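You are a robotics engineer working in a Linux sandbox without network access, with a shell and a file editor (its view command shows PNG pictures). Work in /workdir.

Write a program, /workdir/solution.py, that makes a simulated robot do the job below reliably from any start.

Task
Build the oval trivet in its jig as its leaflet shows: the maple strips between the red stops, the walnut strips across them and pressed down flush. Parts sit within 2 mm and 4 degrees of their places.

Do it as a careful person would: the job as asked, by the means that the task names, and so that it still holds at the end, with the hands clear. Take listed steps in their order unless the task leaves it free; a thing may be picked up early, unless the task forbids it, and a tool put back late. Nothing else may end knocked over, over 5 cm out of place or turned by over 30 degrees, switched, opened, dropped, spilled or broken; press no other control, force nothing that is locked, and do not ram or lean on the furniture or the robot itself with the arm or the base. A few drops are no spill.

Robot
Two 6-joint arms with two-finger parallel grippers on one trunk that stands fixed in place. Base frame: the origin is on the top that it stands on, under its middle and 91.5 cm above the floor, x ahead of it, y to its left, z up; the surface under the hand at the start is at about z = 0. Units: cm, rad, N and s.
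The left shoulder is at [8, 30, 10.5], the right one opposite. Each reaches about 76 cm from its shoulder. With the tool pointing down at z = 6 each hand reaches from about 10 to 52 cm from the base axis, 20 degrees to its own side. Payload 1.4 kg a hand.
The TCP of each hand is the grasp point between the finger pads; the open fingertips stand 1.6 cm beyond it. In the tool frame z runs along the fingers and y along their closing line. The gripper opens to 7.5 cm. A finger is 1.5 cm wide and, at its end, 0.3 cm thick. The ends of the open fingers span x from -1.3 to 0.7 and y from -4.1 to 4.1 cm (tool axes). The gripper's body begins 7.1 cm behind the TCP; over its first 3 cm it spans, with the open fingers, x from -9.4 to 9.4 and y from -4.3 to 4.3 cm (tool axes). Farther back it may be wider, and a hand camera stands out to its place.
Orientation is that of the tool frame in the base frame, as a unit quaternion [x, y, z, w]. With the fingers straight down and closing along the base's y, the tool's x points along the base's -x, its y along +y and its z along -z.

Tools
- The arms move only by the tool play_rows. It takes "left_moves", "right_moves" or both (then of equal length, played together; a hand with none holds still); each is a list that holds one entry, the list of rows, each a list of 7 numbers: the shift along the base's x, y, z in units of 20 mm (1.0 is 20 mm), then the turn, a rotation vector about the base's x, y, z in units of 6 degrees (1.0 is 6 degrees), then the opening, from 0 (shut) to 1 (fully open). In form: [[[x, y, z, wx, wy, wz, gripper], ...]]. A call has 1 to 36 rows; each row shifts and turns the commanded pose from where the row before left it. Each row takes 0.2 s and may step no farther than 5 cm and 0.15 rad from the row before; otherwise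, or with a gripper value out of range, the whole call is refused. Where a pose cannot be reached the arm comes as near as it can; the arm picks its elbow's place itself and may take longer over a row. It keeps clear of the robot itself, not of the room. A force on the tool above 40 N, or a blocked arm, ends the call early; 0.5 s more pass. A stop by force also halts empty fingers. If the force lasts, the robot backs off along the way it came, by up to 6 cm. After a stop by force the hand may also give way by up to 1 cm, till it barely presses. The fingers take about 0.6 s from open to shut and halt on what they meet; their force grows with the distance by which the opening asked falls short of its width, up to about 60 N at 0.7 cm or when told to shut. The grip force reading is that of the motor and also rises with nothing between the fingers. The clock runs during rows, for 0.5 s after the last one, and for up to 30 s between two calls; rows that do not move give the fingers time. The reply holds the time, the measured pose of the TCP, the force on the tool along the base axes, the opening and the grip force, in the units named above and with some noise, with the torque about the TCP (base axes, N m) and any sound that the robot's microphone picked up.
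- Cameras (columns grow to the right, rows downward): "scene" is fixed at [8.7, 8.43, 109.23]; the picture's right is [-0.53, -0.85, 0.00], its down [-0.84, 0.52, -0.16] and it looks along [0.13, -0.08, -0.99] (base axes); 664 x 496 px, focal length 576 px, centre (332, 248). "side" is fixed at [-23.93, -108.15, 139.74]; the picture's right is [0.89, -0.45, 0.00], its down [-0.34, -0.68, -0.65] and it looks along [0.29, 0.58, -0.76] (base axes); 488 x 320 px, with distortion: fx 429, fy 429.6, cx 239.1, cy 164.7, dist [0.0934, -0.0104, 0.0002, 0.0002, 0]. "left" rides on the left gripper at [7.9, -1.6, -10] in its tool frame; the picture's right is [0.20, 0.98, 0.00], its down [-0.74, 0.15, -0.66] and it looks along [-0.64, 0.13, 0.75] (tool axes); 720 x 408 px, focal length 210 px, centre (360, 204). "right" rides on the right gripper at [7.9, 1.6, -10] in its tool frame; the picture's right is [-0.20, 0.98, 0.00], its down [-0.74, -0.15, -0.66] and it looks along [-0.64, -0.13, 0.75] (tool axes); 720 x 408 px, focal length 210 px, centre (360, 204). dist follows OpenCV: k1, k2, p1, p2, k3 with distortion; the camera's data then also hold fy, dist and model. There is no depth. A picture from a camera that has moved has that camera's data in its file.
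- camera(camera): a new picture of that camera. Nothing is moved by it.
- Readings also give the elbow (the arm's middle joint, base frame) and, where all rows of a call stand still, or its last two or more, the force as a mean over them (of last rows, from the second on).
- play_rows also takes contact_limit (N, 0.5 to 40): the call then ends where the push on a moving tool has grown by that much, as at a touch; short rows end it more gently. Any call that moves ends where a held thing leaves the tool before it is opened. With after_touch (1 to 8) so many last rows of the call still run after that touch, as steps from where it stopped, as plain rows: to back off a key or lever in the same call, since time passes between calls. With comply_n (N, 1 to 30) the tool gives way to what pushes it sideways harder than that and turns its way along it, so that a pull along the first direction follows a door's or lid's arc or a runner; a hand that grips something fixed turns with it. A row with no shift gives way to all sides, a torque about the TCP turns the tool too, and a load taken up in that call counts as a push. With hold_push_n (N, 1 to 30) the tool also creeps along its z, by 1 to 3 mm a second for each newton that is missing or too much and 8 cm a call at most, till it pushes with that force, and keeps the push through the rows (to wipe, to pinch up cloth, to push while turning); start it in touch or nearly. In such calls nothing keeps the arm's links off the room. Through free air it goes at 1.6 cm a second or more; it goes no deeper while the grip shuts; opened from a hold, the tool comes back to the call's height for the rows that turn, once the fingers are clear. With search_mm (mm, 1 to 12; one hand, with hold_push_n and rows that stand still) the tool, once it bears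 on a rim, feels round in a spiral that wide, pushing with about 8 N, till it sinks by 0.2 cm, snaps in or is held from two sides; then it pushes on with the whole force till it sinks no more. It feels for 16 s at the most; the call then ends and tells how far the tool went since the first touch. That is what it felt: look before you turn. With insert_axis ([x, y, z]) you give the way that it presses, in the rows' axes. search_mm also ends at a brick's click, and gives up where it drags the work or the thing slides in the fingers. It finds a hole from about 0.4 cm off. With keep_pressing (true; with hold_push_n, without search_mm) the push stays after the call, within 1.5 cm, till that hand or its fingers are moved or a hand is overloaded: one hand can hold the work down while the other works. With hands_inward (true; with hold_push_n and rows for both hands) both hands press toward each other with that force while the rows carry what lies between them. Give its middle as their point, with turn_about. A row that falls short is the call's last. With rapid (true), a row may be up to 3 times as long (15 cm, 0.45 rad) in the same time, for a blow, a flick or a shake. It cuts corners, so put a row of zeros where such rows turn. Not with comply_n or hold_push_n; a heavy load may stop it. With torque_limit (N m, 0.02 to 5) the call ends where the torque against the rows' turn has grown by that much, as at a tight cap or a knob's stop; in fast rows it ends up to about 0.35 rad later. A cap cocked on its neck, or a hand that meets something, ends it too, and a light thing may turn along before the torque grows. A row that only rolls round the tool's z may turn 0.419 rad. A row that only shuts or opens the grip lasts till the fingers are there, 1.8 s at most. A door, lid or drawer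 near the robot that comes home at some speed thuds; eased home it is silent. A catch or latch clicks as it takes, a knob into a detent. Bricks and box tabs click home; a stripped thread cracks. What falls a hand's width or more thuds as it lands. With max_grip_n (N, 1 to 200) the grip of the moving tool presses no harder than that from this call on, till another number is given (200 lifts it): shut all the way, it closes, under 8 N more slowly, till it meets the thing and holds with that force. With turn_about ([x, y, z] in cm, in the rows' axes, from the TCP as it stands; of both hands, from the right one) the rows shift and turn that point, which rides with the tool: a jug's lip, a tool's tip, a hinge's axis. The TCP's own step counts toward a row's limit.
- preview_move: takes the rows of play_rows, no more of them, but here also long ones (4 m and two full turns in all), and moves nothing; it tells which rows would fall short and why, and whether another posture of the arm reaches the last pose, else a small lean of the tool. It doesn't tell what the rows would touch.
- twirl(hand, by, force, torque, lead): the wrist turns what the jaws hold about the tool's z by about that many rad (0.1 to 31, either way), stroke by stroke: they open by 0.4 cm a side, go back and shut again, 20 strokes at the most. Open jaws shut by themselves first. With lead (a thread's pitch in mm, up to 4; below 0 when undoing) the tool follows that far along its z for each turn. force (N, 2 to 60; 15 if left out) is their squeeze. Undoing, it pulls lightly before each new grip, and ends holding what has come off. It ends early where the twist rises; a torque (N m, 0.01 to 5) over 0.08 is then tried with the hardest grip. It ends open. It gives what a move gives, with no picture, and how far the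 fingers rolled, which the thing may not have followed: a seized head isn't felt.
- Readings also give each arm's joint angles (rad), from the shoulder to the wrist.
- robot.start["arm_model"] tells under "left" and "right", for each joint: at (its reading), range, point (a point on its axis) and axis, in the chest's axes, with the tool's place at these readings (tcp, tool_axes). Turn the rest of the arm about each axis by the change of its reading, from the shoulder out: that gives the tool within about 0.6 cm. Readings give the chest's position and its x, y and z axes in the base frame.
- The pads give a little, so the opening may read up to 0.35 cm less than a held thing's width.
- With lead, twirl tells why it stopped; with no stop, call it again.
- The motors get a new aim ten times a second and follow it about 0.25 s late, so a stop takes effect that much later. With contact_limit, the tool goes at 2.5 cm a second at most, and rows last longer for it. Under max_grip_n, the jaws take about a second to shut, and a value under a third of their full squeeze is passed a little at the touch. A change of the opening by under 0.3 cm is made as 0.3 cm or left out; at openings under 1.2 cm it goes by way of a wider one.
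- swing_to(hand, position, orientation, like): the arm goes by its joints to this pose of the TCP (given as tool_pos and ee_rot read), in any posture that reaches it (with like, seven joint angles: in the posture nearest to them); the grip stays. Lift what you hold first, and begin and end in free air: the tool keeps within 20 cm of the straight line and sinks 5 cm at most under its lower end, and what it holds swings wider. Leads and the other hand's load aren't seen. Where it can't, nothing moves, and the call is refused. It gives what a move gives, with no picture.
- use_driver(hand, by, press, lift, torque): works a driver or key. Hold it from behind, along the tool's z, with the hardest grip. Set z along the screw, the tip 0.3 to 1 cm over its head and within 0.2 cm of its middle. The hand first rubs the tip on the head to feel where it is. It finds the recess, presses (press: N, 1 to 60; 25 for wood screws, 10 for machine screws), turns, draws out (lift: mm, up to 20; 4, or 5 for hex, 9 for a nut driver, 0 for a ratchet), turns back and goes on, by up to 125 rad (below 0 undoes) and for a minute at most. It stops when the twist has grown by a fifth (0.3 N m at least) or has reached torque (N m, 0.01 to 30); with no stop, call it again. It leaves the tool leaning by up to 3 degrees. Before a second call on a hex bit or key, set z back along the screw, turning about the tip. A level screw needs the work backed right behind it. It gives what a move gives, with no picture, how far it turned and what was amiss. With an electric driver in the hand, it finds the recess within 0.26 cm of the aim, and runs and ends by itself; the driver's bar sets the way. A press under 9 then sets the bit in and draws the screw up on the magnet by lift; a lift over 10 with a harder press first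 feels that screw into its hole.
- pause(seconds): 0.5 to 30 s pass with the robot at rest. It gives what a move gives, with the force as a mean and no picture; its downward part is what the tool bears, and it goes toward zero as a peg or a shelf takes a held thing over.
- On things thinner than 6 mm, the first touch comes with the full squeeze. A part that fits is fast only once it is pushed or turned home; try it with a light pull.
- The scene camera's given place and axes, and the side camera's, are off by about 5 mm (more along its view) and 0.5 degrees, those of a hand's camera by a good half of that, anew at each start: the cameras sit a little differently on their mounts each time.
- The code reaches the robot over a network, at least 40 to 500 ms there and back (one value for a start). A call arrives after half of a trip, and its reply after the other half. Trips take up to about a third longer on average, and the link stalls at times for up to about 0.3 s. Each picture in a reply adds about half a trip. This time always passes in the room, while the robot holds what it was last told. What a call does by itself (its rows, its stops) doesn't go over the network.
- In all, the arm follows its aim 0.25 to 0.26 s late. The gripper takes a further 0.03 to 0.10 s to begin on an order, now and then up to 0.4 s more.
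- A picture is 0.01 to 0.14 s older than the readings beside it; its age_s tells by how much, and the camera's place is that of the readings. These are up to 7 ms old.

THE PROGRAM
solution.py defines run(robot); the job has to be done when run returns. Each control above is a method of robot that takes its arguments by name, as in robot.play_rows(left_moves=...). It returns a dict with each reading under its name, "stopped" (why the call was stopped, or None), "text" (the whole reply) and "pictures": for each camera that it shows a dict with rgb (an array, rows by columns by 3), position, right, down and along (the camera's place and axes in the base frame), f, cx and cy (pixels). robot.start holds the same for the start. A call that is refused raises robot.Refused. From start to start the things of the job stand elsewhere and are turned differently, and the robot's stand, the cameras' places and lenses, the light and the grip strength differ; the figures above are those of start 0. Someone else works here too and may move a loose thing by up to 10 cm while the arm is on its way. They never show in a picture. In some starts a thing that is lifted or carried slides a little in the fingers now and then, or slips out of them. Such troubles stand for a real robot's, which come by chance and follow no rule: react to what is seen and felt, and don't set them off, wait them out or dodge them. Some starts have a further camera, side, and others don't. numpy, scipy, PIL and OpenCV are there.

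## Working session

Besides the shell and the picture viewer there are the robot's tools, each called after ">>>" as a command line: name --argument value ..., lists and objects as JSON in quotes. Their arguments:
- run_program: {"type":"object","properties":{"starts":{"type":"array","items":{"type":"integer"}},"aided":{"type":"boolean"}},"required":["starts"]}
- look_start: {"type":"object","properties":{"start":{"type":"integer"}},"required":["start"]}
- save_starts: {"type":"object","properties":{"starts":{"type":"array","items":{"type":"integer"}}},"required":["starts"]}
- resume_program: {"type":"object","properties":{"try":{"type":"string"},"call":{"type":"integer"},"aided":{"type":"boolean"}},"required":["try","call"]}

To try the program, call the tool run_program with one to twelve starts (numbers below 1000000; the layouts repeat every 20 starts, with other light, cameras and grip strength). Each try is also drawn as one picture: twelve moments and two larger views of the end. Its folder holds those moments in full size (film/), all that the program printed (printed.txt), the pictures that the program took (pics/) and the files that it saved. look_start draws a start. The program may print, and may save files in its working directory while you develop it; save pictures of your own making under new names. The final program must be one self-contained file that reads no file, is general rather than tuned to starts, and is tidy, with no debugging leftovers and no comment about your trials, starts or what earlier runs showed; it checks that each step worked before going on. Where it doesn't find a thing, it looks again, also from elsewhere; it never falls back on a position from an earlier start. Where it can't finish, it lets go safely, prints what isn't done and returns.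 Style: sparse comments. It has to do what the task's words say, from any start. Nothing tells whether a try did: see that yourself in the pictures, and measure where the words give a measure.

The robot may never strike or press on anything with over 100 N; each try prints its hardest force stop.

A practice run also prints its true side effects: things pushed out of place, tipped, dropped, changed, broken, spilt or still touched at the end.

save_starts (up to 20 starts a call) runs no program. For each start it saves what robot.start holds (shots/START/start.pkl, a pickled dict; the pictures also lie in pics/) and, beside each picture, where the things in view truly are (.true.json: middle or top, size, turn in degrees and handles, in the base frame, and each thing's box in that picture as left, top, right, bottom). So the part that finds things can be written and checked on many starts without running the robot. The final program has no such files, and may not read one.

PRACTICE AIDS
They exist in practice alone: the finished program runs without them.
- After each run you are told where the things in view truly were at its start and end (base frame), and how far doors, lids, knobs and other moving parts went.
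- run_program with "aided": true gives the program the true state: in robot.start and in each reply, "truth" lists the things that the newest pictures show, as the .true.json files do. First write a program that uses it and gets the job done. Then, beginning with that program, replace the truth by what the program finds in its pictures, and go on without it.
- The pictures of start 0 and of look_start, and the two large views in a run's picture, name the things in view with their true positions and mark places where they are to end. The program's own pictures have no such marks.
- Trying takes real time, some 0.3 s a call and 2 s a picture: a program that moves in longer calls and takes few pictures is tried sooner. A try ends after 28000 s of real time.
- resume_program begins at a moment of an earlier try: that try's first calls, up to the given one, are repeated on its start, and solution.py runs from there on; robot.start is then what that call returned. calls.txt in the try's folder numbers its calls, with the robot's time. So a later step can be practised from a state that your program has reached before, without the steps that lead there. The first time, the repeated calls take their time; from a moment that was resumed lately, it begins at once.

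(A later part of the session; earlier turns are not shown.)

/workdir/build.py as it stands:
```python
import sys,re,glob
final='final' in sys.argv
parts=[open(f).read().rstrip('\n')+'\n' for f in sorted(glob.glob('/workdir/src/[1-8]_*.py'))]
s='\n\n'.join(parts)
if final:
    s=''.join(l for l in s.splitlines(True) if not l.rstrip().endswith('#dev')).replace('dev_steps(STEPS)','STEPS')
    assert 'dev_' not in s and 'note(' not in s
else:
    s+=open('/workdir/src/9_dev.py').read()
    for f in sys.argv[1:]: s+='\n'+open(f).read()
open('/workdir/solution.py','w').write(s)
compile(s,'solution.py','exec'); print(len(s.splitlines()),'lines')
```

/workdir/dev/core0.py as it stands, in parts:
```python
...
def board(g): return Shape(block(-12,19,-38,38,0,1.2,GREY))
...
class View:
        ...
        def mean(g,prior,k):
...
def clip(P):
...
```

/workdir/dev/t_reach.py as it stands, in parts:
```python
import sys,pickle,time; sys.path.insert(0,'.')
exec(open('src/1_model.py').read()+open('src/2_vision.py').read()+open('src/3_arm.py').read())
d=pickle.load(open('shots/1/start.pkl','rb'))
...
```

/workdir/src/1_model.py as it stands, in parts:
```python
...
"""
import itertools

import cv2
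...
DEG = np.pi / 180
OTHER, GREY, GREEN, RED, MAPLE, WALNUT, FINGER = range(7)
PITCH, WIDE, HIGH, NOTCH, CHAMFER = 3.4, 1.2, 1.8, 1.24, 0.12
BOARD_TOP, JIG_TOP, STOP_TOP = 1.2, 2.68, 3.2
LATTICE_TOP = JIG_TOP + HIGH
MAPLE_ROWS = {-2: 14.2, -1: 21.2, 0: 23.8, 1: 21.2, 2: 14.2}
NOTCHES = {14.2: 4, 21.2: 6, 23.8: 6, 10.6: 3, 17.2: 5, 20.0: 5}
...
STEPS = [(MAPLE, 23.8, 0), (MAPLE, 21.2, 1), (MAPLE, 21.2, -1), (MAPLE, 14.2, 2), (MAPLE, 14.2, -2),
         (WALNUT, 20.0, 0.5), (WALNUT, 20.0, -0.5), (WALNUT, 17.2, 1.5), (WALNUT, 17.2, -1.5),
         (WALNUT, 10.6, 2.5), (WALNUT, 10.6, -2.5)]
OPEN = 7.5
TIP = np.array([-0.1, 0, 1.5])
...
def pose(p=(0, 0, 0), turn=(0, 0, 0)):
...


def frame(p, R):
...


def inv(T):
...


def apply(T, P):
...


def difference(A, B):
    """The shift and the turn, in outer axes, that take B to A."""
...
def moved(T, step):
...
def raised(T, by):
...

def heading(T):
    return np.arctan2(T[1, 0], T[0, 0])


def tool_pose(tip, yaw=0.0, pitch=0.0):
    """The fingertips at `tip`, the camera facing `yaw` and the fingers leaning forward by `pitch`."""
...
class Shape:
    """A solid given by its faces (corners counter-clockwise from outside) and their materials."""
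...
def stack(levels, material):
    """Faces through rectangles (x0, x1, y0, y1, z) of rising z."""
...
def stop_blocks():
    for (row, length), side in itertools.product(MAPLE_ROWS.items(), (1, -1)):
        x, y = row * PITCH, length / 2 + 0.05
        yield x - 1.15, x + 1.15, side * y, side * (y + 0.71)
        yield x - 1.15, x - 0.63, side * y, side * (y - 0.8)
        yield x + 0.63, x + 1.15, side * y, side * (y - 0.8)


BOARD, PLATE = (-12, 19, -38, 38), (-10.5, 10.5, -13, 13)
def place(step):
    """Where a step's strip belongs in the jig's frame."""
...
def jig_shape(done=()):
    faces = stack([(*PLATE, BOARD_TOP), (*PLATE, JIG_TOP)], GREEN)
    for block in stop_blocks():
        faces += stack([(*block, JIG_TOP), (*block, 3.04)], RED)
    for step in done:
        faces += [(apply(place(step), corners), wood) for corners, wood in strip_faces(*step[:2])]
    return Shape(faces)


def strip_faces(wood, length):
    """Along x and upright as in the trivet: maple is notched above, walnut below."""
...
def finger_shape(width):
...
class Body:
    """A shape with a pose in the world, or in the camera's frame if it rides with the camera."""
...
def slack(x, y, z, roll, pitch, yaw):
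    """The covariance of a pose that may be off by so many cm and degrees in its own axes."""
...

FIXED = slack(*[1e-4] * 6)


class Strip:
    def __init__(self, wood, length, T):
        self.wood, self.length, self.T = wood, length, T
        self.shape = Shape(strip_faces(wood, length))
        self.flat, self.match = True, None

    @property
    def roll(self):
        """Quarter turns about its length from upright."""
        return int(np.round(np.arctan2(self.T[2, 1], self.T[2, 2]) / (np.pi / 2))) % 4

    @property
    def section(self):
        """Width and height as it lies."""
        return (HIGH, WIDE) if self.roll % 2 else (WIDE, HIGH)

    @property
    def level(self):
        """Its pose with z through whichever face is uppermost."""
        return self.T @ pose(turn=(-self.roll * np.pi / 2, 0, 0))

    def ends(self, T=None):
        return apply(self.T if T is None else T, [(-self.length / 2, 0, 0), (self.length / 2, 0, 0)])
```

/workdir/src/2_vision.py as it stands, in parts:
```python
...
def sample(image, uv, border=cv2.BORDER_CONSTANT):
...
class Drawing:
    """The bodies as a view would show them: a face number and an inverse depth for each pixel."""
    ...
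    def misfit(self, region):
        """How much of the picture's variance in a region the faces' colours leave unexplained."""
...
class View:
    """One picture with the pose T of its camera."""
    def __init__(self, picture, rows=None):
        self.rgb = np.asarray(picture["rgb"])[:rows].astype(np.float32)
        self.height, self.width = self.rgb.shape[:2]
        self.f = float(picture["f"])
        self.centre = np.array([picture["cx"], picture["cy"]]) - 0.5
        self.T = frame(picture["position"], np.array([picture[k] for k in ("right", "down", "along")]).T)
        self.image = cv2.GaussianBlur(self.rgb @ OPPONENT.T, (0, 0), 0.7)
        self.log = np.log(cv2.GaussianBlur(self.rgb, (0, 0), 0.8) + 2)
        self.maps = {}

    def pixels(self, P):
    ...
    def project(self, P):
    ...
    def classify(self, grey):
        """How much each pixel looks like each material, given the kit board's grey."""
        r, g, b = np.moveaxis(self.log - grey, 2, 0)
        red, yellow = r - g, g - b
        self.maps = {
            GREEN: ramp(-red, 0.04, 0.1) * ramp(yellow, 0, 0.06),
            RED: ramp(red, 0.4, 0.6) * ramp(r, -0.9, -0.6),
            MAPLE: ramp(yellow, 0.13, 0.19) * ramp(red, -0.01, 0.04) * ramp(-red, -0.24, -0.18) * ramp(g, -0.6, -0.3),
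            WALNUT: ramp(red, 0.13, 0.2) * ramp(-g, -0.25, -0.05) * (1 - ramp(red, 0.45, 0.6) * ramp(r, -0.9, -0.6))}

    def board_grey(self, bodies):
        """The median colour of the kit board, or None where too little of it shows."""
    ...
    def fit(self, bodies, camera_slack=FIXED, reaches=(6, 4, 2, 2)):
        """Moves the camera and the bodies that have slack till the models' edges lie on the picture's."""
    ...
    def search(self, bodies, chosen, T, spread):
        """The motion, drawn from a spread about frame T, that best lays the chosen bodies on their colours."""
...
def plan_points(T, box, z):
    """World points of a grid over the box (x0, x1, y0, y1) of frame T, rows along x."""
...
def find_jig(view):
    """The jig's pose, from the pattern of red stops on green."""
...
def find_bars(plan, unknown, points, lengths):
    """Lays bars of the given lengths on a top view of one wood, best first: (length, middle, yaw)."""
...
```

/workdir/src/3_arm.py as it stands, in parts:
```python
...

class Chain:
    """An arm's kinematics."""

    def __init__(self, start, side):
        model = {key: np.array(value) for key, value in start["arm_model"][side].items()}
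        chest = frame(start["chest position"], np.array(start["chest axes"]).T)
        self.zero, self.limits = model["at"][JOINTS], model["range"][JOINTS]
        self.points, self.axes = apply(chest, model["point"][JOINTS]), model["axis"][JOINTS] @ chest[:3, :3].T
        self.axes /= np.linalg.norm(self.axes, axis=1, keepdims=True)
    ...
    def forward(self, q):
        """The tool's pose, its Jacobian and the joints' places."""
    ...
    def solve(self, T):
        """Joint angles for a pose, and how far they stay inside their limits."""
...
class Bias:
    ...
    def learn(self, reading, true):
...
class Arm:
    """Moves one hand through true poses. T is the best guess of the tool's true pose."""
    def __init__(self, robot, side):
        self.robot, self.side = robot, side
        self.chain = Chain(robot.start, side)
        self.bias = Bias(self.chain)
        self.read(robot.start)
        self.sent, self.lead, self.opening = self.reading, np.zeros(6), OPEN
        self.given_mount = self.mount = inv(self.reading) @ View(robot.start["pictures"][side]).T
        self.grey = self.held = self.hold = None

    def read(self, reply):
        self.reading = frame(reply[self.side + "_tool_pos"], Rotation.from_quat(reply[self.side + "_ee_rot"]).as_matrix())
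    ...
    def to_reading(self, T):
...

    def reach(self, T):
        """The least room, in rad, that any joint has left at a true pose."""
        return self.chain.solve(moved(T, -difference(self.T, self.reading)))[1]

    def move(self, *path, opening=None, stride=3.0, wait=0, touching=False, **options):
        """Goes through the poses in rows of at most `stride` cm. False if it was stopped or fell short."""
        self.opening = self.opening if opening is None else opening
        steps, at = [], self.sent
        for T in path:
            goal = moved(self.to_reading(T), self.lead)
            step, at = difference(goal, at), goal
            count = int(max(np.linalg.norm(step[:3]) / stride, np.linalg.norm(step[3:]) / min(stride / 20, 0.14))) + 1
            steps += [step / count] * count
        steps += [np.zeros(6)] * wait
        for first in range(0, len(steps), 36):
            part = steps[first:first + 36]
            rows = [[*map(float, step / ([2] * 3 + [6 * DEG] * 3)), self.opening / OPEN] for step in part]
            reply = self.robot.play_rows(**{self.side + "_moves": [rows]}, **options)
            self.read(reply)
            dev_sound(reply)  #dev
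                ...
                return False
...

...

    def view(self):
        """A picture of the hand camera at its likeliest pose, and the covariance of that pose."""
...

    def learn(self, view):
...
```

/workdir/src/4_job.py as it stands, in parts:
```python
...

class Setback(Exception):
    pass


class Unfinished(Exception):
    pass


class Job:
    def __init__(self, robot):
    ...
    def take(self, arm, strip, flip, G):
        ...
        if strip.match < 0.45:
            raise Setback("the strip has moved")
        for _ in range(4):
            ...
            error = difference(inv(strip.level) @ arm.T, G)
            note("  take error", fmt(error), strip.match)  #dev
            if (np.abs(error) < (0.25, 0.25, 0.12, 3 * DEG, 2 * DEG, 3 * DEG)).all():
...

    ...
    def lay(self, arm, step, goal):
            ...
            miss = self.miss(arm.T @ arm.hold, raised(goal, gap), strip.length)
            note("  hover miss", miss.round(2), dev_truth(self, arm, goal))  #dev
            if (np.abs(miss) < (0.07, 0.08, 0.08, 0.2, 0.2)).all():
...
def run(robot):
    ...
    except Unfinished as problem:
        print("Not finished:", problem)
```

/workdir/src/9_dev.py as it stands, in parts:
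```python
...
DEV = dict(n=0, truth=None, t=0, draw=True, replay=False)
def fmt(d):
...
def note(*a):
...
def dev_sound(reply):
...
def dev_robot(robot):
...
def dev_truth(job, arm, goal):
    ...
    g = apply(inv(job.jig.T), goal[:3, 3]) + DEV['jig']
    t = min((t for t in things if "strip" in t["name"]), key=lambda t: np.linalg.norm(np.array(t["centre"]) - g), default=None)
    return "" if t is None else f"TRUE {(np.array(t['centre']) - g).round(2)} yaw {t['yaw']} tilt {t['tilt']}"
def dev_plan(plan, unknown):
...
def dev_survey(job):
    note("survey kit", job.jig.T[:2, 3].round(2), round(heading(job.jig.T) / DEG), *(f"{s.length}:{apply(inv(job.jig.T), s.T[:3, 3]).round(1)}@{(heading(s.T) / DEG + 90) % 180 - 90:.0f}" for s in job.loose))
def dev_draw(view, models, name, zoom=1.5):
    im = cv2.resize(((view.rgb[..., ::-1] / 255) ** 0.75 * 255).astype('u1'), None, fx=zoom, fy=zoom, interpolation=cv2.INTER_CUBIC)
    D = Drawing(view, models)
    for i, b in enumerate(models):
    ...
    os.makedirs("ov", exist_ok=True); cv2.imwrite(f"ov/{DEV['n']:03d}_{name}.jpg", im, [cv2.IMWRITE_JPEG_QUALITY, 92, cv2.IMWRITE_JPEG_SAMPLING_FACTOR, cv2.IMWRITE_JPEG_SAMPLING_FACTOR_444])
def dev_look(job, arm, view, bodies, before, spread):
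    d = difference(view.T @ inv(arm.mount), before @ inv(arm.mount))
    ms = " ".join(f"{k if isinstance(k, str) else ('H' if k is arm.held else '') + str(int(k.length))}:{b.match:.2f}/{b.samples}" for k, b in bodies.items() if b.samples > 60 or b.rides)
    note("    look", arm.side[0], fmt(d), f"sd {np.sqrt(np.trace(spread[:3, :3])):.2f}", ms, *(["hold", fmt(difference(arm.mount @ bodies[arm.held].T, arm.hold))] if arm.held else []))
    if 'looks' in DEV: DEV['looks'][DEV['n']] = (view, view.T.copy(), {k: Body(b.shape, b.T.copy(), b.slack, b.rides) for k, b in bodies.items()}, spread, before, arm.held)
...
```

View /workdir/view/r.png

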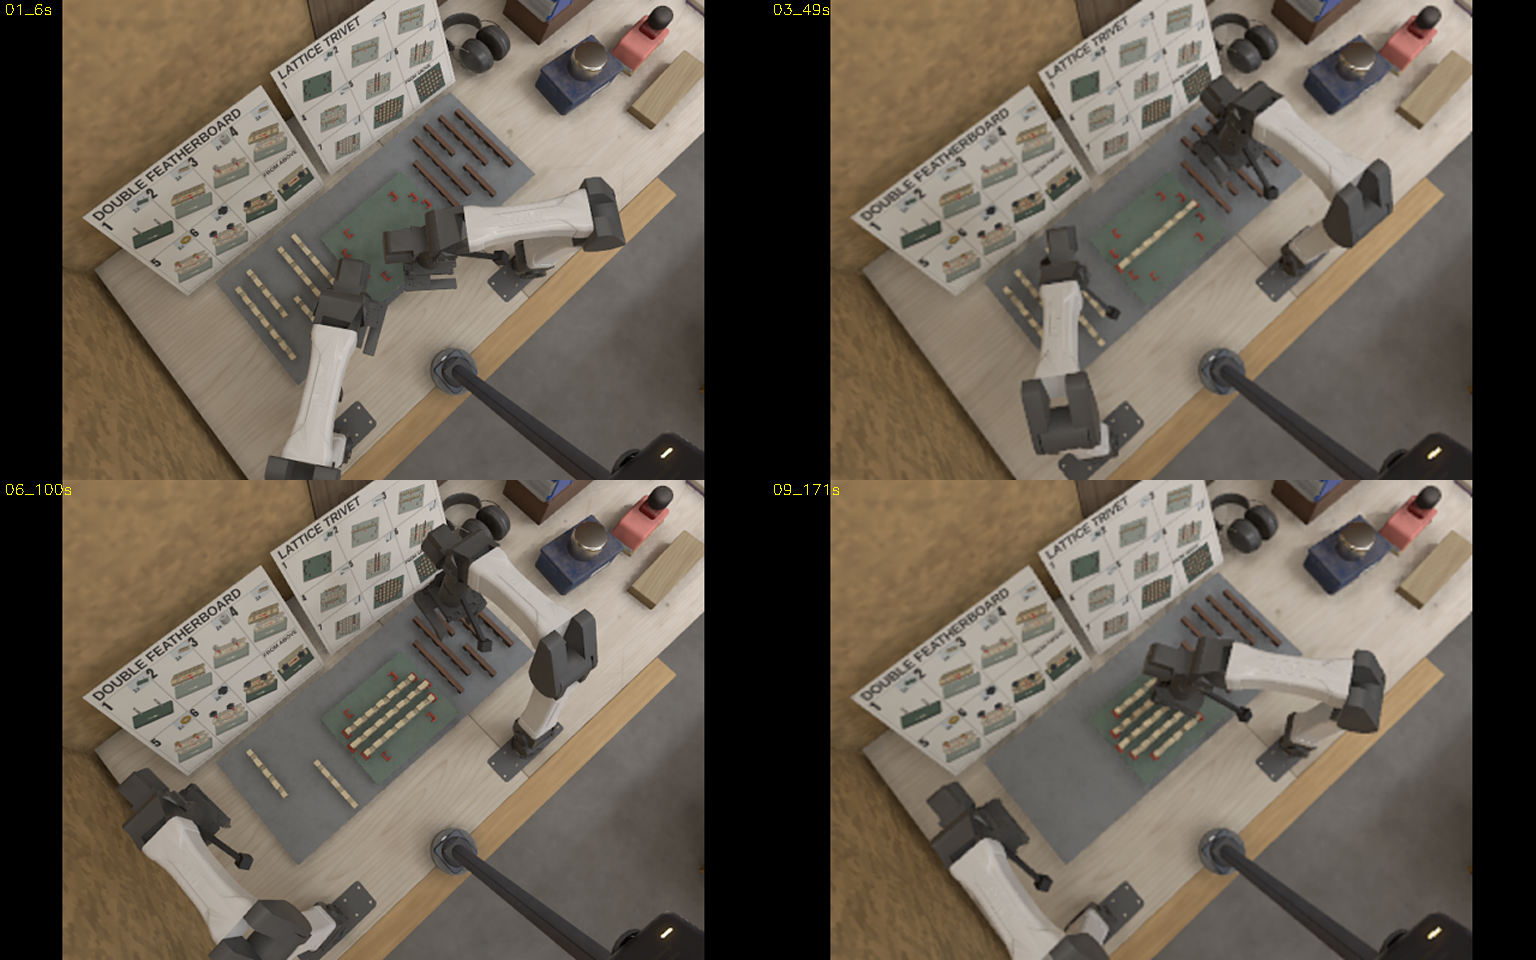

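```bash
cd /workdir; python3 - <<'E'
s=open('src/1_model.py').read()
s=s.replace("import itertools\n","import functools\nimport itertools\n")
s=s.replace("1.2, 2.68, 3.2","1.2, 2.6, 3.2").replace("LATTICE_TOP = JIG_TOP + HIGH\n","")
s=s.replace('''        yield x - 1.15, x + 1.15, side * y, side * (y + 0.71)
        yield x - 1.15, x - 0.63, side * y, side * (y - 0.8)
        yield x + 0.63, x + 1.15, side * y, side * (y - 0.8)
''','''        yield x - 1.15, x + 1.15, *sorted((side * y, side * (y + 0.7)))
        yield x - 1.15, x - 0.65, *sorted((side * y, side * (y - 0.8)))
        yield x + 0.65, x + 1.15, *sorted((side * y, side * (y - 0.8)))
''')
s=s.replace('''    faces = stack([(*PLATE, BOARD_TOP), (*PLATE, JIG_TOP)], GREEN)
    for block in stop_blocks():
        faces += stack([(*block, JIG_TOP), (*block, 3.04)], RED)
''','''    (top, _), *sides = stack([(*PLATE, BOARD_TOP), (*PLATE, JIG_TOP)], GREY)
    faces = [(top, GREEN), *sides]
    for block in stop_blocks():
        bevelled = block + np.array([0.15, -0.15, 0.15, -0.15])
        faces += stack([(*block, JIG_TOP), (*block, STOP_TOP - 0.15), (*bevelled, STOP_TOP)], RED)
''')
a=s.index("class Strip:")
s=s[:a]+'''@functools.lru_cache(None)
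def strip_shape(wood, length, roll):
    return Shape([(apply(quarter(roll), corners), wood) for corners, _ in strip_faces(wood, length)])


class Strip:
    """A loose strip. T has x along it and z through its uppermost face; roll counts quarter turns from upright."""

    def __init__(self, wood, length, T=None):
        self.wood, self.length, self.T = wood, length, T
        self.roll, self.slack, self.match = 0, LYING, 0.0

    @property
    def shape(self):
        return strip_shape(self.wood, self.length, self.roll)

    @property
    def size(self):
        return np.array([self.length, HIGH, WIDE] if self.roll % 2 else [self.length, WIDE, HIGH])

    @property
    def teeth(self):
        """Where it has its full height between two notches."""
        return (np.arange(1, NOTCHES[self.length]) - NOTCHES[self.length] / 2) * PITCH

    def miss(self, goal):
        """How far it lies from a pose: along, across at both ends, and up at both ends."""
        a, b = apply(inv(goal) @ self.T, [(-self.length / 2, 0, 0), (self.length / 2, 0, 0)])
        return np.array([(a[0] + b[0]) / 2, a[1], b[1], a[2], b[2]])
'''
s=s.replace("FIXED = slack(*[1e-4] * 6)\n",'''FIXED = slack(*[1e-4] * 6)
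LYING = slack(0.3, 0.3, 0.01, 0.2, 0.05, 2)
LEANING = slack(0.3, 0.3, 0.3, 6, 2, 2)
LANDED = slack(0.15, 0.15, 0.4, 1, 2, 1)
HELD = slack(0.3, 0.04, 0.2, 0.7, 2, 0.5)
FLIP = pose(turn=(0, 0, np.pi))
''')
s=s.replace("def heading(T):",'''def quarter(turns):
    return pose(turn=(turns * np.pi / 2, 0, 0))


def heading(T):''')
open('src/1_model.py','w').write(s)

s=open('src/3_arm.py').read()
a=s.index("    def move(self"); b=s.index("    def view(self)")
s=s[:a]+'''    def move(self, *path, opening=None, stride=4.0, wait=2, touching=False, **options):
        """Eases through the poses in rows of at most `stride` cm. Unless a touch is meant, a stop is a setback."""
        self.opening = self.opening if opening is None else opening
        steps, at = [], self.sent
        for T in path:
            goal = moved(self.to_reading(T), self.lead)
            step, at = difference(goal, at), goal
            rows = max(np.linalg.norm(step[:3]), np.linalg.norm(step[3:]) * 30) / stride
            if rows > 0.01:
                count = int(1.6 * rows) + 2
                steps += list(np.outer(-np.diff(np.cos(np.linspace(0, np.pi, count + 1))) / 2, step))
        steps += [np.zeros(6)] * wait
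        self.parked = False
        for first in range(0, len(steps), 36):
            part = steps[first:first + 36]
            rows = [[*map(float, step / ([2] * 3 + [6 * DEG] * 3)), float(self.opening / OPEN)] for step in part]
            reply = self.robot.play_rows(**{self.side + "_moves": [rows]}, **options)
            self.read(reply)
            dev_sound(reply)  #dev
            if reply["stopped"] or "out of reach" in reply["text"]:
                note("STOPPED", self.side, reply["stopped"], [l for l in reply["text"].split("\\n") if "reach" in l])  #dev
                self.sent = moved(self.reading, self.lead)
                if touching:
                    return
                raise Setback(reply["stopped"] or "out of reach")
            for step in part:
                self.sent = moved(self.sent, step)
        if not touching:
            self.lead = difference(self.sent, self.reading)

    def grip(self, opening):
        self.move(opening=opening, wait=4, touching=True)

'''+s[b:]
s=s.replace("        self.grey = self.held = self.hold = None\n","        self.grey = self.held = self.hold = None\n        self.parked = False\n")
s=s.replace("class Chain:",'''class Setback(Exception):
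    """Something is not as expected; look again and retry."""


class Unfinished(Exception):
    """The job can't be completed."""


class Chain:''')
s=s.replace('''    def reach(self, T):
        """The least room, in rad, that any joint has left at a true pose."""
        return self.chain.solve(moved(T, -difference(self.T, self.reading)))[1]
''','''    def reaches(self, *poses):
        """Whether the joints have room to spare at all these true poses, with the camera clear of the shoulder."""
        error = difference(self.T, self.reading)
        return all(np.linalg.norm(apply(T, (8.5, 0, -11)) - self.chain.points[1]) > 9
                   and self.chain.solve(moved(T, -error))[1] > 5 * DEG for T in poses)
''')
open('src/3_arm.py','w').write(s)
E
cat > src/4_bench.py <<'E'
# ---------------------------------------------------------------- what stands where

class Bench:
    """The kit board, the jig with the strips that are in it, and the loose strips."""

    def __init__(self):
        self.board = Body(Shape(stack([(*BOARD, 0), (*BOARD, BOARD_TOP)], GREY)), None, slack(0.04, 0.04, *[1e-3] * 3, 0.05))
        self.jig = Body(jig_shape(), None, slack(0.1, 0.1, *[1e-3] * 3, 0.2))
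        self.loose, self.done = [], []

    def goal(self, step):
        return self.jig.T @ place(step)

    def record(self, done):
        self.done, self.jig.shape = done, jig_shape(done)

    def solids(self, without):
        """Poses and sizes of the boxes that stand on the table."""
        blocks = [(self.board, BOARD, BOARD_TOP), (self.jig, PLATE, JIG_TOP)]
        for body, (x0, x1, y0, y1), top in blocks + [(self.jig, block, STOP_TOP) for block in stop_blocks()]:
            yield body.T @ pose(((x0 + x1) / 2, (y0 + y1) / 2, top / 2)), np.array([x1 - x0, y1 - y0, top])
        for step in self.done:
            yield self.goal(step), np.array([step[1], WIDE, HIGH])
        for strip in self.loose:
            if strip is not without:
                yield strip.T, strip.size

    def ground(self, points, without=None):
        """The height of whatever is uppermost at each point."""
        top = np.zeros(points.shape[:-1])
        for T, size in self.solids(without):
            offset = (points - T[:3, 3]) * (1, 1, 0)
            offset[..., 2] = (size[2] / 2 - offset @ T[:3, 2]) / T[2, 2]
            over = (np.abs(offset @ T[:3, :2]) <= size[:2] / 2).all(-1)
            top = np.maximum(top, over * (offset[..., 2] + T[2, 3]))
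        return top

    def settle(self, strip, middle, yaw):
        """Rests a strip on what lies under it."""
        along, flat = np.linspace(-0.5, 0.5, 60) * strip.length, pose((*middle[:2], 0), (0, 0, yaw))
        under = self.ground(apply(flat, along[:, None] * (1, 0, 0)), strip)
        slopes = np.linspace(-0.4, 0.4, 161)
        heights = (under - slopes[:, None] * along).max(1) + strip.size[2] / 2
        strip.T = flat @ pose((0, 0, heights.min()), (0, -np.arctan(slopes[heights.argmin()]), 0))
        strip.slack = LYING if np.ptp(under) < 0.05 else LEANING

    def finger_room(self, strip, T, tip):
        """How far each finger can stand off from a strip, with the fingertips at `tip` in its frame T."""
        x, y = np.meshgrid([-1.0, -0.4, 0.3, 1.0, 1.6], np.arange(0.1, 2.7, 0.1), indexing="ij")
        room = []
        for side in (1, -1):
            points = apply(T, np.stack([tip[0] + x, side * (strip.size[1] / 2 + y), tip[2] + np.maximum(x - 1, 0)], -1))
            blocked = self.ground(points, strip) > points[..., 2] - 0.2
            room.append((y[blocked].min(initial=2.6) - 0.6) / 2)
        return np.array(room)

    def free_spots(self, strip, near):
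        """Poses on the board with room all round for a strip, nearest first."""
        x, y = np.meshgrid(np.linspace(-1, 1, 40) * (strip.length / 2 + 0.8), np.linspace(-2.4, 2.4, 7))
        footprint = np.c_[x.ravel(), y.ravel(), 0 * x.ravel()]
        spots = [self.board.T @ pose((x, y, BOARD_TOP + strip.size[2] / 2), (0, 0, yaw * DEG))
                 for x in range(-6, 15, 2) for y in range(-35, 36) for yaw in (0, 45, 90, 135)]
        heights = self.ground(np.array([apply(T, footprint) for T in spots]), strip)
        spots = [T for T, under in zip(spots, heights) if np.abs(under - BOARD_TOP).max() < 0.05]
        return sorted(spots, key=lambda T: np.linalg.norm(T[:2, 3] - near[:2]))
E
rm src/4_job.py
cat > src/5_eyes.py <<'E'
# ---------------------------------------------------------------- looking

class Watch(Bench):
    """Keeps the bench and the hands' poses up to date from pictures."""

    def __init__(self, robot):
        super().__init__()
        self.robot = robot
        self.arms = [Arm(robot, side) for side in ("left", "right")]
        self.scene = None

    def rest(self, arm, inward=0.0, radius=24):
        base = arm.chain.points[0]
        bearing = -np.sign(base[1]) * inward * DEG
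        return tool_pose((base[0] + radius * np.cos(bearing), base[1] + radius * np.sin(bearing), 12), bearing, 5 * DEG)

    def travel(self, arm, T, opening=None):
        """Up, across and down to a pose."""
        near = np.linalg.norm(apply(T, TIP)[:2] - arm.tip[:2]) < 1
        lift = [] if near else [raised(P, max(8 - apply(P, TIP)[2], 0)) for P in (arm.T, T)]
        arm.move(*lift, T, opening=opening)

    def park(self, arm):
        if not arm.parked:
            self.travel(arm, self.rest(arm))
            arm.parked = True

    def use(self, arm):
        """Clears the other hand away, unless it holds a strip, and makes sure that this one knows where it is."""
        for other in self.arms:
            if other is not arm and not other.held:
                self.park(other)
        if not arm.bias.seen:
            self.calibrate(arm)

    # ------------------------------------------------------------ the scene camera

    def hidden(self, view):
        """The pixels that the arms hide."""
        mask = np.zeros((view.height, view.width), np.float32)
        for arm in self.arms:
            joints = arm.chain.forward(arm.chain.solve(arm.reading)[0])[2]
            line = np.vstack([joints[:5], apply(arm.reading, [(-4, 0, -9), (6, 0, -11), (-1, 0, -2)])])
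            for a, b in zip(line, line[1:]):
                thickness = 12 * view.f / apply(inv(view.T), (a + b) / 2)[2]
                cv2.line(mask, *(tuple(map(int, view.project(p))) for p in (a, b)), 1, int(thickness))
        return mask

    def scene_view(self, stance):
        """A scene picture with the arms swung inward by so many degrees."""
        for arm in self.arms if stance is not None else ():
            self.travel(arm, self.rest(arm, stance, 28 if stance < 10 else 22))
        view = View(self.robot.camera(camera="scene")["pictures"]["scene"])
        view.free = 1 - self.hidden(view)
        if self.scene is not None:
            view.T = self.scene
        return view

    def locate_jig(self, view):
        """Finds the jig in a scene picture; the first find also places the board and corrects the camera."""
        T = find_jig(view)
        if T is None:
            return
        if self.scene is None:
            self.jig.T = self.board.T = T
            view.fit([self.jig, self.board], slack(0.7, 0.7, 1, 0.5, 0.5, 0.5), (4, 3, 2, 2))
            self.scene = view.T
        elif np.linalg.norm(difference(T, self.jig.T) * (1, 1, 1, 12, 12, 12)) > 0.7:
            found = Body(self.jig.shape, T, slack(0.4, 0.4, *[1e-3] * 3, 2))
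            view.fit([found, Body(self.board.shape, self.board.T)], reaches=(3, 2, 2))
            self.jig.T = found.T if found.match > 0.4 else self.jig.T

    def hand_views(self):
        """Steep pictures of the board from the hand cameras."""
        for arm in self.arms:
            self.use(arm)
            side = np.sign(arm.chain.points[0, 1])
            for x, y in itertools.product((-3, 8, 18), (28, 8)):
                tip = apply(self.board.T, (x, side * y, 13))
                poses = [tool_pose(tip, 0, lean * DEG) for lean in (0, 10, 20)]
                for T in [T for T in poses if arm.reaches(T)][:1]:
                    self.travel(arm, T, OPEN)
                    view = self.look(arm)
                    view.free = np.zeros((view.height, view.width), np.float32)
                    view.free[:155, 150:-150] = 1
                    yield view

    def survey(self, views):
        """Finds all loose strips in a top view put together from several pictures."""
        points = plan_points(self.board.T, (-22, 21, -52, 52), 2.7)
        sums, shown, camera = {MAPLE: 0, WALNUT: 0}, 0, 0
        for view in views:
            view.classify(view.board_grey([self.jig, self.board]) if not view.maps else view.grey)
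            uv, drawing = view.project(points), Drawing(view, [self.jig])
            known = cv2.dilate(np.isin(drawing.material, RED)[drawing.label].astype(np.float32), np.ones((5, 5)))
            free = sample(view.free * (1 - known), uv)
            shown, camera = shown + free, camera + free[..., None] * view.T[:3, 3]
            for wood in sums:
                sums[wood] = sums[wood] + free * sample(view.maps[wood], uv)
        self.loose = []
        on_board = self.ground(points) > 0
        for wood in sums:
            unknown = shown < 0.5
            for step in self.done:
                if step[0] == wood:
                    x, y, _ = np.moveaxis(np.abs(apply(inv(self.goal(step)), points)), -1, 0)
                    unknown |= (x < step[1] / 2 + 0.7) & (y < 1.2)
            plan = sums[wood] / (shown + 1e-3) * (1 if wood == WALNUT else np.float32(0.6 + 0.4 * on_board))
            dev_plan(plan, unknown)  #dev
            wanted = [step[1] for step in STEPS if step[0] == wood and step not in self.done]
            for length, middle, yaw in find_bars(plan, unknown.astype(np.float32), points, wanted):
                strip = Strip(wood, length)
                self.settle(strip, middle, yaw)
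                ray = middle - camera.sum((0, 1)) / shown.sum()
                self.settle(strip, middle + ray * (strip.T[2, 3] + 0.6 - middle[2]) / ray[2], yaw)
                self.loose.append(strip)
        dev_survey(self)  #dev

    def survey_scene(self, stances):
        views = [self.scene_view(stance) for stance in stances]
        for view in views:
            view.T = view.T if self.scene is None else self.scene
            self.locate_jig(view)
        if self.scene is None:
            raise Setback("the jig was not found")
        for view in views:
            view.T = self.scene
        self.survey(views)

    # ------------------------------------------------------------ the hand cameras

    def models(self, arm):
        """Bodies for all that a hand camera may see."""
        bodies = {strip: Body(strip.shape, strip.T, strip.slack) for strip in self.loose}
        if arm.held:
            bodies[arm.held] = Body(arm.held.shape, inv(arm.mount) @ arm.hold, HELD, rides=True)
        fingers = Body(finger_shape(arm.held.size[1] if arm.held else arm.width), inv(arm.mount), rides=True)
        return {**bodies, "board": self.board, "jig": self.jig, "fingers": fingers}

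    def align(self, view, bodies, spread, coarse):
        """Fits the camera's pose, and returns the share of the standing bodies' edges that then match."""
        standing = [body for body in bodies if not body.rides]
        if coarse:
            view.T = inv(view.search(bodies, standing, view.T, spread)) @ view.T
        view.fit(bodies, spread, (6, 4, 3, 2, 2))
        return sum(b.match * b.samples for b in standing) / (sum(b.samples for b in standing) + 1)

    def look(self, arm):
        """Takes a picture and updates the hand's pose and the strips in view."""
        view, spread = arm.view()
        bodies = self.models(arm)
        models = list(bodies.values())
        grey = view.board_grey(models)
        arm.grey = arm.grey if grey is None else grey
        view.classify(arm.grey)
        start, tries = [thing.T for thing in [view] + models], []
        for widen in (2, 8, 30):
            quality = self.align(view, models, widen * spread, widen > 2 or np.trace(spread[:3, :3]) > 0.4 ** 2)
            tries.append((quality, [dict(vars(thing)) for thing in [view] + models]))
            for thing, T in zip([view] + models, start):
                thing.T = T
            if quality > 0.6:
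                break
        quality, states = max(tries, key=lambda x: x[0])
        if quality < 0.3:
            raise Setback("the hand camera doesn't recognise the bench")
        for thing, state in zip([view] + models, states):
            vars(thing).update(state)
        dev_look(self, arm, view, bodies, start[0], spread, [round(x[0], 2) for x in tries])  #dev
        arm.learn(view)
        for strip in self.loose:
            strip.match = bodies[strip].match
            if strip.match > 0.45 and bodies[strip].samples > 40:
                strip.T = bodies[strip].T
        if arm.held:
            self.track_held(arm, view, bodies[arm.held], models)
        return view

    def track_held(self, arm, view, body, models):
        """Follows a strip that has slid in the fingers."""
        if body.match < 0.45 or body.tint < 0.75:
            other = Body(body.shape, view.T @ body.T, HELD)
            models = [other] + [Body(b.shape, b.T, rides=b.rides) for b in models if b is not body]
            about = frame(arm.tip, other.T[:3, :3])
            other.T = view.search(models, [other], about, slack(0.7, 0.03, 0.4, 0.5, 8, 0.5)) @ other.T
            view.fit(models, reaches=(5, 3, 2, 2))
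            note("  held again", round(body.match, 2), round(body.tint, 2), round(other.match, 2), round(other.tint, 2), fmt(difference(other.T, view.T @ body.T)))  #dev
            if other.match + other.tint > body.match + body.tint + 0.05:
                body.T, body.match = inv(view.T) @ other.T, other.match
        arm.hold = arm.mount @ body.T
        arm.held.T, arm.held.match = arm.T @ arm.hold, body.match

    def calibrate(self, arm):
        """Finds the fingers in the hand camera's picture, and the camera over the jig."""
        middle = self.jig.T[:3, 3]
        bearing = arm.chain.bearing(middle)
        for back, height in ((6, 12), (3, 10), (9, 13)):
            tip = middle + (-back * np.cos(bearing), -back * np.sin(bearing), height)
            self.travel(arm, tool_pose(tip, bearing, 15 * DEG), 3.0)
            view, spread = arm.view()
            fits = []
            for shift in ((0, 0, 0), (0.3, 0, 0), (-0.3, 0, 0), (0, 0.3, 0), (0, -0.3, 0)):
                fits.append(Body(finger_shape(arm.width), pose(shift) @ inv(arm.given_mount),
                                 slack(0.25, 0.25, 0.25, 0.3, 0.3, 0.3), rides=True))
                view.fit(fits[-1:], reaches=(8, 5, 3, 2, 2))
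            fingers, seen = max(fits, key=lambda b: b.match), find_jig(view)
            note("fingers", arm.side, [round(b.match, 2) for b in fits], fmt(difference(inv(fingers.T), arm.given_mount)), seen is not None)  #dev
            if fingers.match < 0.5 or seen is None:
                continue
            arm.mount = inv(fingers.T)
            before = view.T  #dev
            view.T = self.jig.T @ inv(seen) @ view.T
            bodies = self.models(arm)
            models = list(bodies.values())
            arm.grey = view.board_grey(models)
            view.classify(arm.grey)
            self.align(view, models, 2 * spread, True)
            view.fit(models, 2 * spread, (4, 2, 2))
            dev_look(self, arm, view, bodies, before, spread, [])  #dev
            if self.jig.match > 0.5:
                return arm.learn(view)
        raise Setback(f"the {arm.side} hand camera doesn't find the jig")

    def viewpoint(self, strip, arms):
        """An arm and a pose from which its camera sees a strip from end to end."""
        middle = strip.T[:3, 3]
        for arm, lean, turn in itertools.product(arms, (10, 20, 0, 30, -10), (0, np.pi)):
            yaw = heading(strip.T) + turn
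            T = tool_pose(apply(pose(middle, (0, 0, yaw)), (min(6 - strip.length / 2, 1), 0, 6)), yaw, lean * DEG)
            if arm.reaches(T):
                return arm, T
        raise Setback("no hand can get over the strip")

    def inspect(self, strip, step):
        """Looks at a strip from above, tries its model on each of its four sides and keeps the best."""
        arms = sorted(self.arms, key=lambda a: np.linalg.norm(a.chain.points[0] - strip.T[:3, 3]))
        arm, T = self.viewpoint(strip, arms)
        self.use(arm)
        self.travel(arm, T, OPEN)
        view = self.look(arm)
        others = [Body(b.shape, b.T, rides=b.rides) for key, b in self.models(arm).items() if key is not strip]
        middle, yaw, guesses = strip.T[:3, 3], heading(strip.T), []
        for strip.roll in range(4):
            self.settle(strip, middle, yaw)
            guesses.append((strip.roll, strip.T, strip.slack))
        if np.abs(strip.miss(self.goal(step))[:3]).max() < 1.5:
            guesses += [(0, raised(self.goal(step), height), LANDED) for height in (0, 0.8)]
        tries = []
        for roll, T, room in guesses:
            body = Body(strip_shape(strip.wood, strip.length, roll), T, room)
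            if room is not LANDED:
                body.T = view.search([body] + others, [body], T, room + slack(0.7, 0.4, 0, 0, 0, 0)) @ T
            view.fit([body] + others, reaches=(4, 3, 2, 2))
            tries.append((body, Drawing(view, [body] + others), roll))
        region = np.any([drawing.owner[drawing.label] == 0 for _, drawing, _ in tries], 0)
        region = cv2.dilate(region.astype(np.uint8), np.ones((3, 3))) > 0
        if region.sum() < 200:
            raise Setback("the strip is out of view")
        scores = [body.match - 0.5 * np.log(drawing.misfit(region)) for body, drawing, _ in tries]
        note("  rolls", *(f"{b.match:.2f}/{b.samples}/{b.tint:.2f}/{d.misfit(region):.0f}={x - max(scores):.2f}" for (b, d, _), x in zip(tries, scores)))  #dev
        body, _, strip.roll = tries[np.argmax(scores)]
        strip.T, strip.slack = body.T, body.slack
        dev_draw(view, [body] + others, "x")  #dev
        if body.match < 0.45 or body.tint < 0.6:
            raise Setback("the strip is not where it was seen")
        return arm
E
cat > src/6_job.py <<'E'
# ---------------------------------------------------------------- the job

CARRY = 6.9
Grip = collections.namedtuple("Grip", "arm tool room")


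class Job(Watch):
    def grips(self, strip, leans=(20, 10, 0, 30), prefer=-1.0):
        """The ways to take a strip that an arm reaches, best first. `tool` is in the strip's frame."""
        depth = 0.75 if strip.roll % 2 else 1.2 if strip.wood == MAPLE else 0.75
        choices = []
        for flip, along in itertools.product((np.eye(4), FLIP), strip.teeth):
            tip = (along - 0.1, 0, strip.size[2] / 2 - depth)
            room = self.finger_room(strip, strip.T @ flip, tip)
            end_unseen = max(along + strip.length / 2 - 8.5, 0) * (strip.wood == WALNUT)
            cost = abs(along - prefer) / 3 + end_unseen + 12 * max(0.5 - room.min(), 0)
            choices += [(cost + rank, flip @ tool_pose(tip, 0, lean * DEG), room) for rank, lean in enumerate(leans)]
        arms = sorted(self.arms, key=lambda a: np.linalg.norm(a.chain.points[0] - strip.T[:3, 3]))
        for (_, tool, room), arm in itertools.product(sorted(choices, key=lambda c: c[0]), arms):
            if arm.reaches(strip.T @ tool, raised(strip.T @ tool, max(CARRY - strip.T[2, 3], 2.5))):
                yield Grip(arm, tool, room.clip(0.15))

    def facing(self, arm, tool, goal):
        """The goal, or the goal turned end for end, to which an arm can bring a strip held at `tool`."""
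        for T in (goal, goal @ FLIP):
            if arm.reaches(T @ tool, raised(T @ tool, CARRY - T[2, 3])):
                return T
        return None

    def take(self, strip, grip):
        """Steers the fingers round a strip and closes them."""
        arm, (plus, minus) = grip.arm, grip.room
        aim = grip.tool @ pose((0, (plus - minus) / 2, 0))
        note("take", arm.side, fmt(difference(grip.tool, tool_pose((0, 0, 0)))), grip.room)  #dev
        self.use(arm)
        self.travel(arm, raised(strip.T @ aim, 2.2), strip.size[1] + plus + minus)
        for height in (2.2, 0):
            for attempt in range(4):
                if attempt or not height:
                    arm.move(raised(strip.T @ aim, height), stride=1.0)
                self.look(arm)
                if strip.match < 0.35:
                    raise Setback("the strip has moved")
                error = np.abs(difference(inv(strip.T) @ raised(arm.T, -height), aim))
                note("  take error", height, fmt(error), round(strip.match, 2))  #dev
                if error[1] < 0.5 * grip.room.min() and (height or error[0] < 0.25 and error[2] < 0.15):
                    break
            else:
                if error[2] > 0.4:
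                    raise Setback("the fingers can't get down beside the strip")
        arm.grip(0)
        note("  width", arm.width, "lag", fmt(arm.lag))  #dev
        if abs(arm.width + 0.1 - strip.size[1]) > 0.3:
            raise Setback("the strip isn't between the fingers")
        off = difference(grip.tool @ inv(arm.T) @ strip.T, np.eye(4))
        arm.held, arm.hold = strip, inv(grip.tool) @ pose(off[:3] * (1, 0, 1), off[3:] * (0, 1, 0))
        self.loose.remove(strip)

    def carry(self, arm, T):
        """Lifts the held strip, and brings it level to a pose at carrying height above T."""
        here = arm.T @ arm.hold
        lifted = pose((*here[:2, 3], max(CARRY, here[2, 3] + 1.5 * (here[2, 3] < 9))), (0, 0, heading(here)))
        arm.move(raised(arm.T, 1.0), lifted @ inv(arm.hold), raised(T, CARRY - T[2, 3]) @ inv(arm.hold), stride=3.0)
        self.look_held(arm)

    def look_held(self, arm):
        if arm.width < 0.6:
            raise Setback("the strip has slipped out")
        self.look(arm)

    def release(self, arm, room):
        """Opens the fingers, rises, and counts the strip as loose again."""
        strip = arm.held
        arm.move(arm.T, touching=True, wait=0)
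        arm.grip(strip.size[1] + 1.2)
        strip.T, strip.slack, arm.held = arm.T @ arm.hold, room, None
        self.loose.append(strip)
        arm.move(raised(arm.T, 3.0), stride=1.0)

    def put_down(self, arm, step):
        """Sets the held strip on a free part of the board, if possible within reach of the arm that should lay it."""
        strip, tool = arm.held, inv(arm.hold)
        layer = self.arms[strip.wood == WALNUT]
        usual = tool_pose((-1.7, 0, 0), 0, 20 * DEG)
        near = self.goal(step)[:3, 3] + (0, 0.5 * layer.chain.points[0, 1], 0)
        for spot in self.free_spots(strip, near)[::3]:
            T = self.facing(arm, tool, spot)
            if T is not None and self.facing(layer, usual, spot) is not None:
                break
        else:
            raise Setback("there is no room to put the strip down")
        note("put down at", T[:3, 3].round(1), round(heading(T) / DEG))  #dev
        self.carry(arm, T)
        arm.move(raised(T, 0.8) @ inv(arm.hold), stride=1.5)
        self.look_held(arm)
        arm.move(raised(T, -0.3) @ inv(arm.hold), stride=0.4, touching=True)
        self.release(arm, LYING)
        self.settle(strip, strip.T[:3, 3], heading(strip.T))

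    def meeting(self, strip, grip):
        """A pose in mid-air, a quarter turn nearer upright, in which one hand can offer a strip to the other."""
        giver = grip.arm
        taker = self.arms[giver is self.arms[0]]
        side = np.sign(taker.chain.points[0, 1])
        middle = np.array([33, 7 * side, 11.5])
        for turns, flip in itertools.product((1, -1), (np.eye(4), FLIP)):
            offered = pose(middle, (0, 0, taker.chain.bearing(middle))) @ flip
            T = offered @ quarter(turns) @ grip.tool
            far_end = apply(inv(offered @ flip), apply(T, TIP))[0] > strip.teeth.max() - 0.5
            if (strip.roll + turns) % 4 != 2 and far_end and T[1, 2] * side > 0 and giver.reaches(T):
                return taker, offered, turns
        return None

    def turn_over(self, strip, step):
        """Gives a strip a quarter turn about its length by passing it from one hand to the other."""
        for grip in self.grips(strip, leans=(0,)):
            meeting = self.meeting(strip, grip)
            if meeting:
                break
        else:
            return self.shift(strip, step)
        giver, (taker, offered, turns) = grip.arm, meeting
        self.use(taker)
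        self.take(strip, grip)
        base = giver.chain.points[0] * (1, 1, 0)
        inward = (base - offered[:3, 3]) * (0.4, 0.4, 0)
        staging = pose(inward) @ offered @ grip.tool
        giver.move(raised(giver.T, 1.0), raised(giver.T, 9 - giver.tip[2]), staging,
                   offered @ quarter(turns) @ grip.tool, stride=3.0)
        if giver.width < 0.6:
            raise Setback("the strip has slipped out")
        passed = Strip(strip.wood, strip.length, giver.T @ giver.hold @ quarter(-turns))
        passed.roll, passed.slack = (strip.roll + turns) % 4, LEANING
        self.loose.append(passed)
        self.receive(taker, passed)
        giver.grip(3.2)
        giver.held = None
        giver.move(giver.T @ pose((0, 0, -5)), staging, stride=3.0)
        self.park(giver)
        self.put_down(taker, step)

    def receive(self, arm, strip):
        """Finds the strip that the other hand offers, and grips it near its free end."""
        self.travel(arm, self.viewpoint(strip, [arm])[1], OPEN)
        view = self.look(arm)
        body = Body(strip.shape, strip.T, LEANING)
        models = [body] + [Body(b.shape, b.T, rides=b.rides) for key, b in self.models(arm).items() if key is not strip]
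        body.T = view.search(models, [body], strip.T, slack(1, 1, 0.8, 3, 3, 3)) @ body.T
        view.fit(models, reaches=(6, 4, 3, 2, 2))
        note("  offered", round(body.match, 2), round(body.tint, 2), fmt(difference(body.T, strip.T)))  #dev
        dev_draw(view, models, "x")  #dev
        if body.match < 0.35:
            raise Setback("the offered strip can't be seen")
        strip.T = body.T
        along = min(strip.teeth.max() - 5.5, -1.7)
        for flip, lean in itertools.product((np.eye(4), FLIP), (20, 10, 30)):
            tool = flip @ tool_pose((along, 0, strip.size[2] / 2 - 1.0), 0, lean * DEG)
            if arm.reaches(strip.T @ tool, raised(strip.T @ tool, 2.2)):
                return self.take(strip, Grip(arm, tool, np.array([1.0, 1.0])))
        raise Setback("the offered strip is out of reach")

    def shift(self, strip, step):
        """Moves a strip to where it can be taken better."""
        for grip in self.grips(strip):
            self.take(strip, grip)
            return self.put_down(grip.arm, step)
        raise Setback("no hand can take the strip")

    def hover(self, arm, step, goal):
        """Steers the held strip to just above its place."""
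        gap = 1.0 if step[0] == MAPLE else 2.2
        for _ in range(7):
            T = raised(self.goal(step) @ goal, gap)
            arm.move(T @ inv(arm.hold), stride=1.0)
            self.look_held(arm)
            miss = arm.held.miss(raised(self.goal(step) @ goal, gap))
            note("  hover miss", miss.round(2), dev_truth(self, arm, self.goal(step)))  #dev
            if (np.abs(miss) < (0.08, 0.09, 0.09, 0.25, 0.25)).all():
                return

    def lay(self, arm, step, goal):
        """Lowers the held strip into its stops or notches and lets go."""
        self.carry(arm, goal)
        goal = inv(self.goal(step)) @ goal
        low, enough = (-0.3, 0.4) if step[0] == MAPLE else (0.25, 0.75)
        for _ in range(3):
            self.hover(arm, step, goal)
            T = raised(self.goal(step) @ goal, low)
            arm.move(T @ inv(arm.hold), stride=0.4, touching=True)
            for wiggled in (False, True):
                self.look_held(arm)
                miss = arm.held.miss(self.goal(step))
                note("  down", miss.round(2), "lag", fmt(arm.lag), arm.force, dev_truth(self, arm, self.goal(step)))  #dev
                if miss[3:].max() < enough:
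                    return self.release(arm, LANDED)
                if not wiggled:
                    shakes = [(0.2, 0, 0), (-0.2, 0, 0), (0, 0.2, 0), (0, -0.2, 0), (0, 0, 1), (0, 0, -1), (0, 0, 0)]
                    arm.move(*(T @ pose((x, y, 0), (0, 0, yaw * DEG)) @ inv(arm.hold) for x, y, yaw in shakes),
                             stride=0.4, touching=True)
            arm.move(raised(arm.T, 2.2 - miss[3:].mean() / 2), stride=1.0)
        raise Setback("the strip won't go in")

    def press(self, arm, strip, step):
        """Presses a walnut strip down with the closed fingertips, at its middle or near its higher end."""
        goal = self.goal(step)
        a, b = strip.miss(goal)[3:]
        along = 0 if abs(a - b) < 0.3 else 0.6 * strip.teeth.max() * np.sign((b - a) * (goal[:3, 0] @ strip.T[:3, 0]))
        for lean, flip in itertools.product((20, 10, 30), (np.eye(4), FLIP)):
            T = goal @ pose((along, 0, HIGH / 2)) @ flip @ tool_pose((0, 0, 0.2), 0, lean * DEG)
            if arm.reaches(T, raised(T, 3)):
                break
        else:
            raise Setback("the strip is out of reach")
        arm.move(raised(T, 2.0), opening=0, stride=2.0)
        arm.move(raised(T, -0.6), stride=0.6, touching=True)
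        note("  pressed lag", fmt(arm.lag), arm.force)  #dev
        arm.move(raised(T, 2.5), stride=1.0, wait=0)
        arm.move(raised(T, 4.0), opening=OPEN, stride=1.0)
        self.look(arm)

    def sits(self, strip, step, height):
        miss = np.abs(strip.miss(self.goal(step)))
        note("  sits?", strip.miss(self.goal(step)).round(2), round(strip.match, 2), dev_truth(self, None, self.goal(step)))  #dev
        return not strip.roll and miss[0] < 0.35 and miss[1:3].max() < 0.25 and miss[3:].max() < height

    def advance(self, step):
        """Does the next thing that a step needs. True once its strip is seen in place."""
        goal = self.goal(step)
        alike = [s for s in self.loose if (s.wood, s.length) == step[:2]]
        if not alike:
            raise Setback("the strip was not found")
        strip = min(alike, key=lambda s: np.linalg.norm(s.T[:2, 3] - goal[:2, 3]))
        arm = self.inspect(strip, step)
        if strip.roll:
            return self.turn_over(strip, step)
        if not self.sits(strip, step, 0.25 if step[0] == MAPLE else 0.7):
            for grip in self.grips(strip):
                facing = self.facing(grip.arm, grip.tool, goal)
                if facing is not None:
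                    break
            else:
                return self.shift(strip, step)
            arm = grip.arm
            self.take(strip, grip)
            self.lay(arm, step, facing)
            arm.move(raised(arm.T, 1.0), opening=OPEN)
            self.look(arm)
            if strip.match < 0.4 or not self.sits(strip, step, 0.25 if step[0] == MAPLE else 1.1):
                return False
        if step[0] == WALNUT:
            self.press(arm, strip, step)
            if strip.match < 0.4 or not self.sits(strip, step, 0.2):
                return False
        self.loose.remove(strip)
        self.record(self.done + [step])
        return True

    def free_hands(self, step):
        for arm in self.arms:
            if arm.held:
                arm.grip(0)
                if arm.width > 0.6:
                    self.put_down(arm, step)
                arm.held = None
            elif arm.opening < 1:
                arm.grip(3.0)

    def install(self, step):
        setbacks, looked = 0, self.scene is not None
        for _ in range(14):
            try:
                if not looked:
                    self.free_hands(step)
                    if setbacks % 3 == 0 and setbacks and self.scene is not None:
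                        self.survey(list(self.hand_views()))
                    else:
                        self.survey_scene([(None, 55), (-5, 55), (25, -5, 65)][setbacks % 3])
                    looked = True
                if self.advance(step):
                    return
            except Setback as problem:
                note("SETBACK", problem)  #dev
                setbacks, looked, reason = setbacks + 1, False, problem
        raise Unfinished(reason if setbacks else "the strip doesn't stay in its place")

    def run(self):
        for step in dev_steps(STEPS):
            note("STEP", step)  #dev
            self.install(step)
        for arm in self.arms:
            self.park(arm)


def run(robot):
    robot = dev_robot(robot)  #dev
    try:
        Job(robot).run()
    except Unfinished as problem:
        print("Not finished:", problem)
E
python3 - <<'E'
import os; os.chdir('/workdir')
s=open('src/1_model.py').read(); s=s.replace("import functools","import collections\nimport functools"); open('src/1_model.py','w').write(s)
s=open('src/2_vision.py').read()
s=s.replace("        self.maps = {}\n","        self.maps, self.grey, self.free = {}, None, None\n").replace('''        r, g, b = np.moveaxis(self.log - grey, 2, 0)
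''','''        self.grey = grey
        r, g, b = np.moveaxis(self.log - grey, 2, 0)
''')
open('src/2_vision.py','w').write(s)
s=open('src/9_dev.py').read()
s=s.replace("def dev_look(job, arm, view, bodies, before, spread):","def dev_look(job, arm, view, bodies, before, spread, tries):").replace('''f"sd {np.sqrt(np.trace(spread[:3, :3])):.2f}", ms,''','''f"sd {np.sqrt(np.trace(spread[:3, :3])):.2f}", *tries, ms,''')
s=s.replace('''    t = min((t for t in things if "strip" in t["name"]), key''','''    t = min((t for t in things if "strip" in t["name"] and ("maple" in t["name"]) == (abs(goal[0, 0]) < .5)), key''')
s=s.replace('''def dev_draw(view, models, name, zoom=1.5):
''','''def dev_draw(view, models, name, zoom=1.5):
    if not DEV['draw']: return
''')
open('src/9_dev.py','w').write(s)
E
cat > dev/x_roll.py <<'E'
def dev_steps(s):
    global Job
    return s[5:6]
_adv = Job.advance
def advance(self, step):
    self.loose.sort(key=lambda s: s.T[1,3])
    if not hasattr(self,'picked'):
        self.picked=True; s=self.loose[0]; self.inspect(s, step); note('roll', s.roll, s.T.round(2).tolist())
        if s.roll: self.turn_over(s, step); self.inspect(s, step); note('roll', s.roll)
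    return True
Job.advance = advance
E
python3 build.py dev/x_roll.py
```

```text
1402 lines
```

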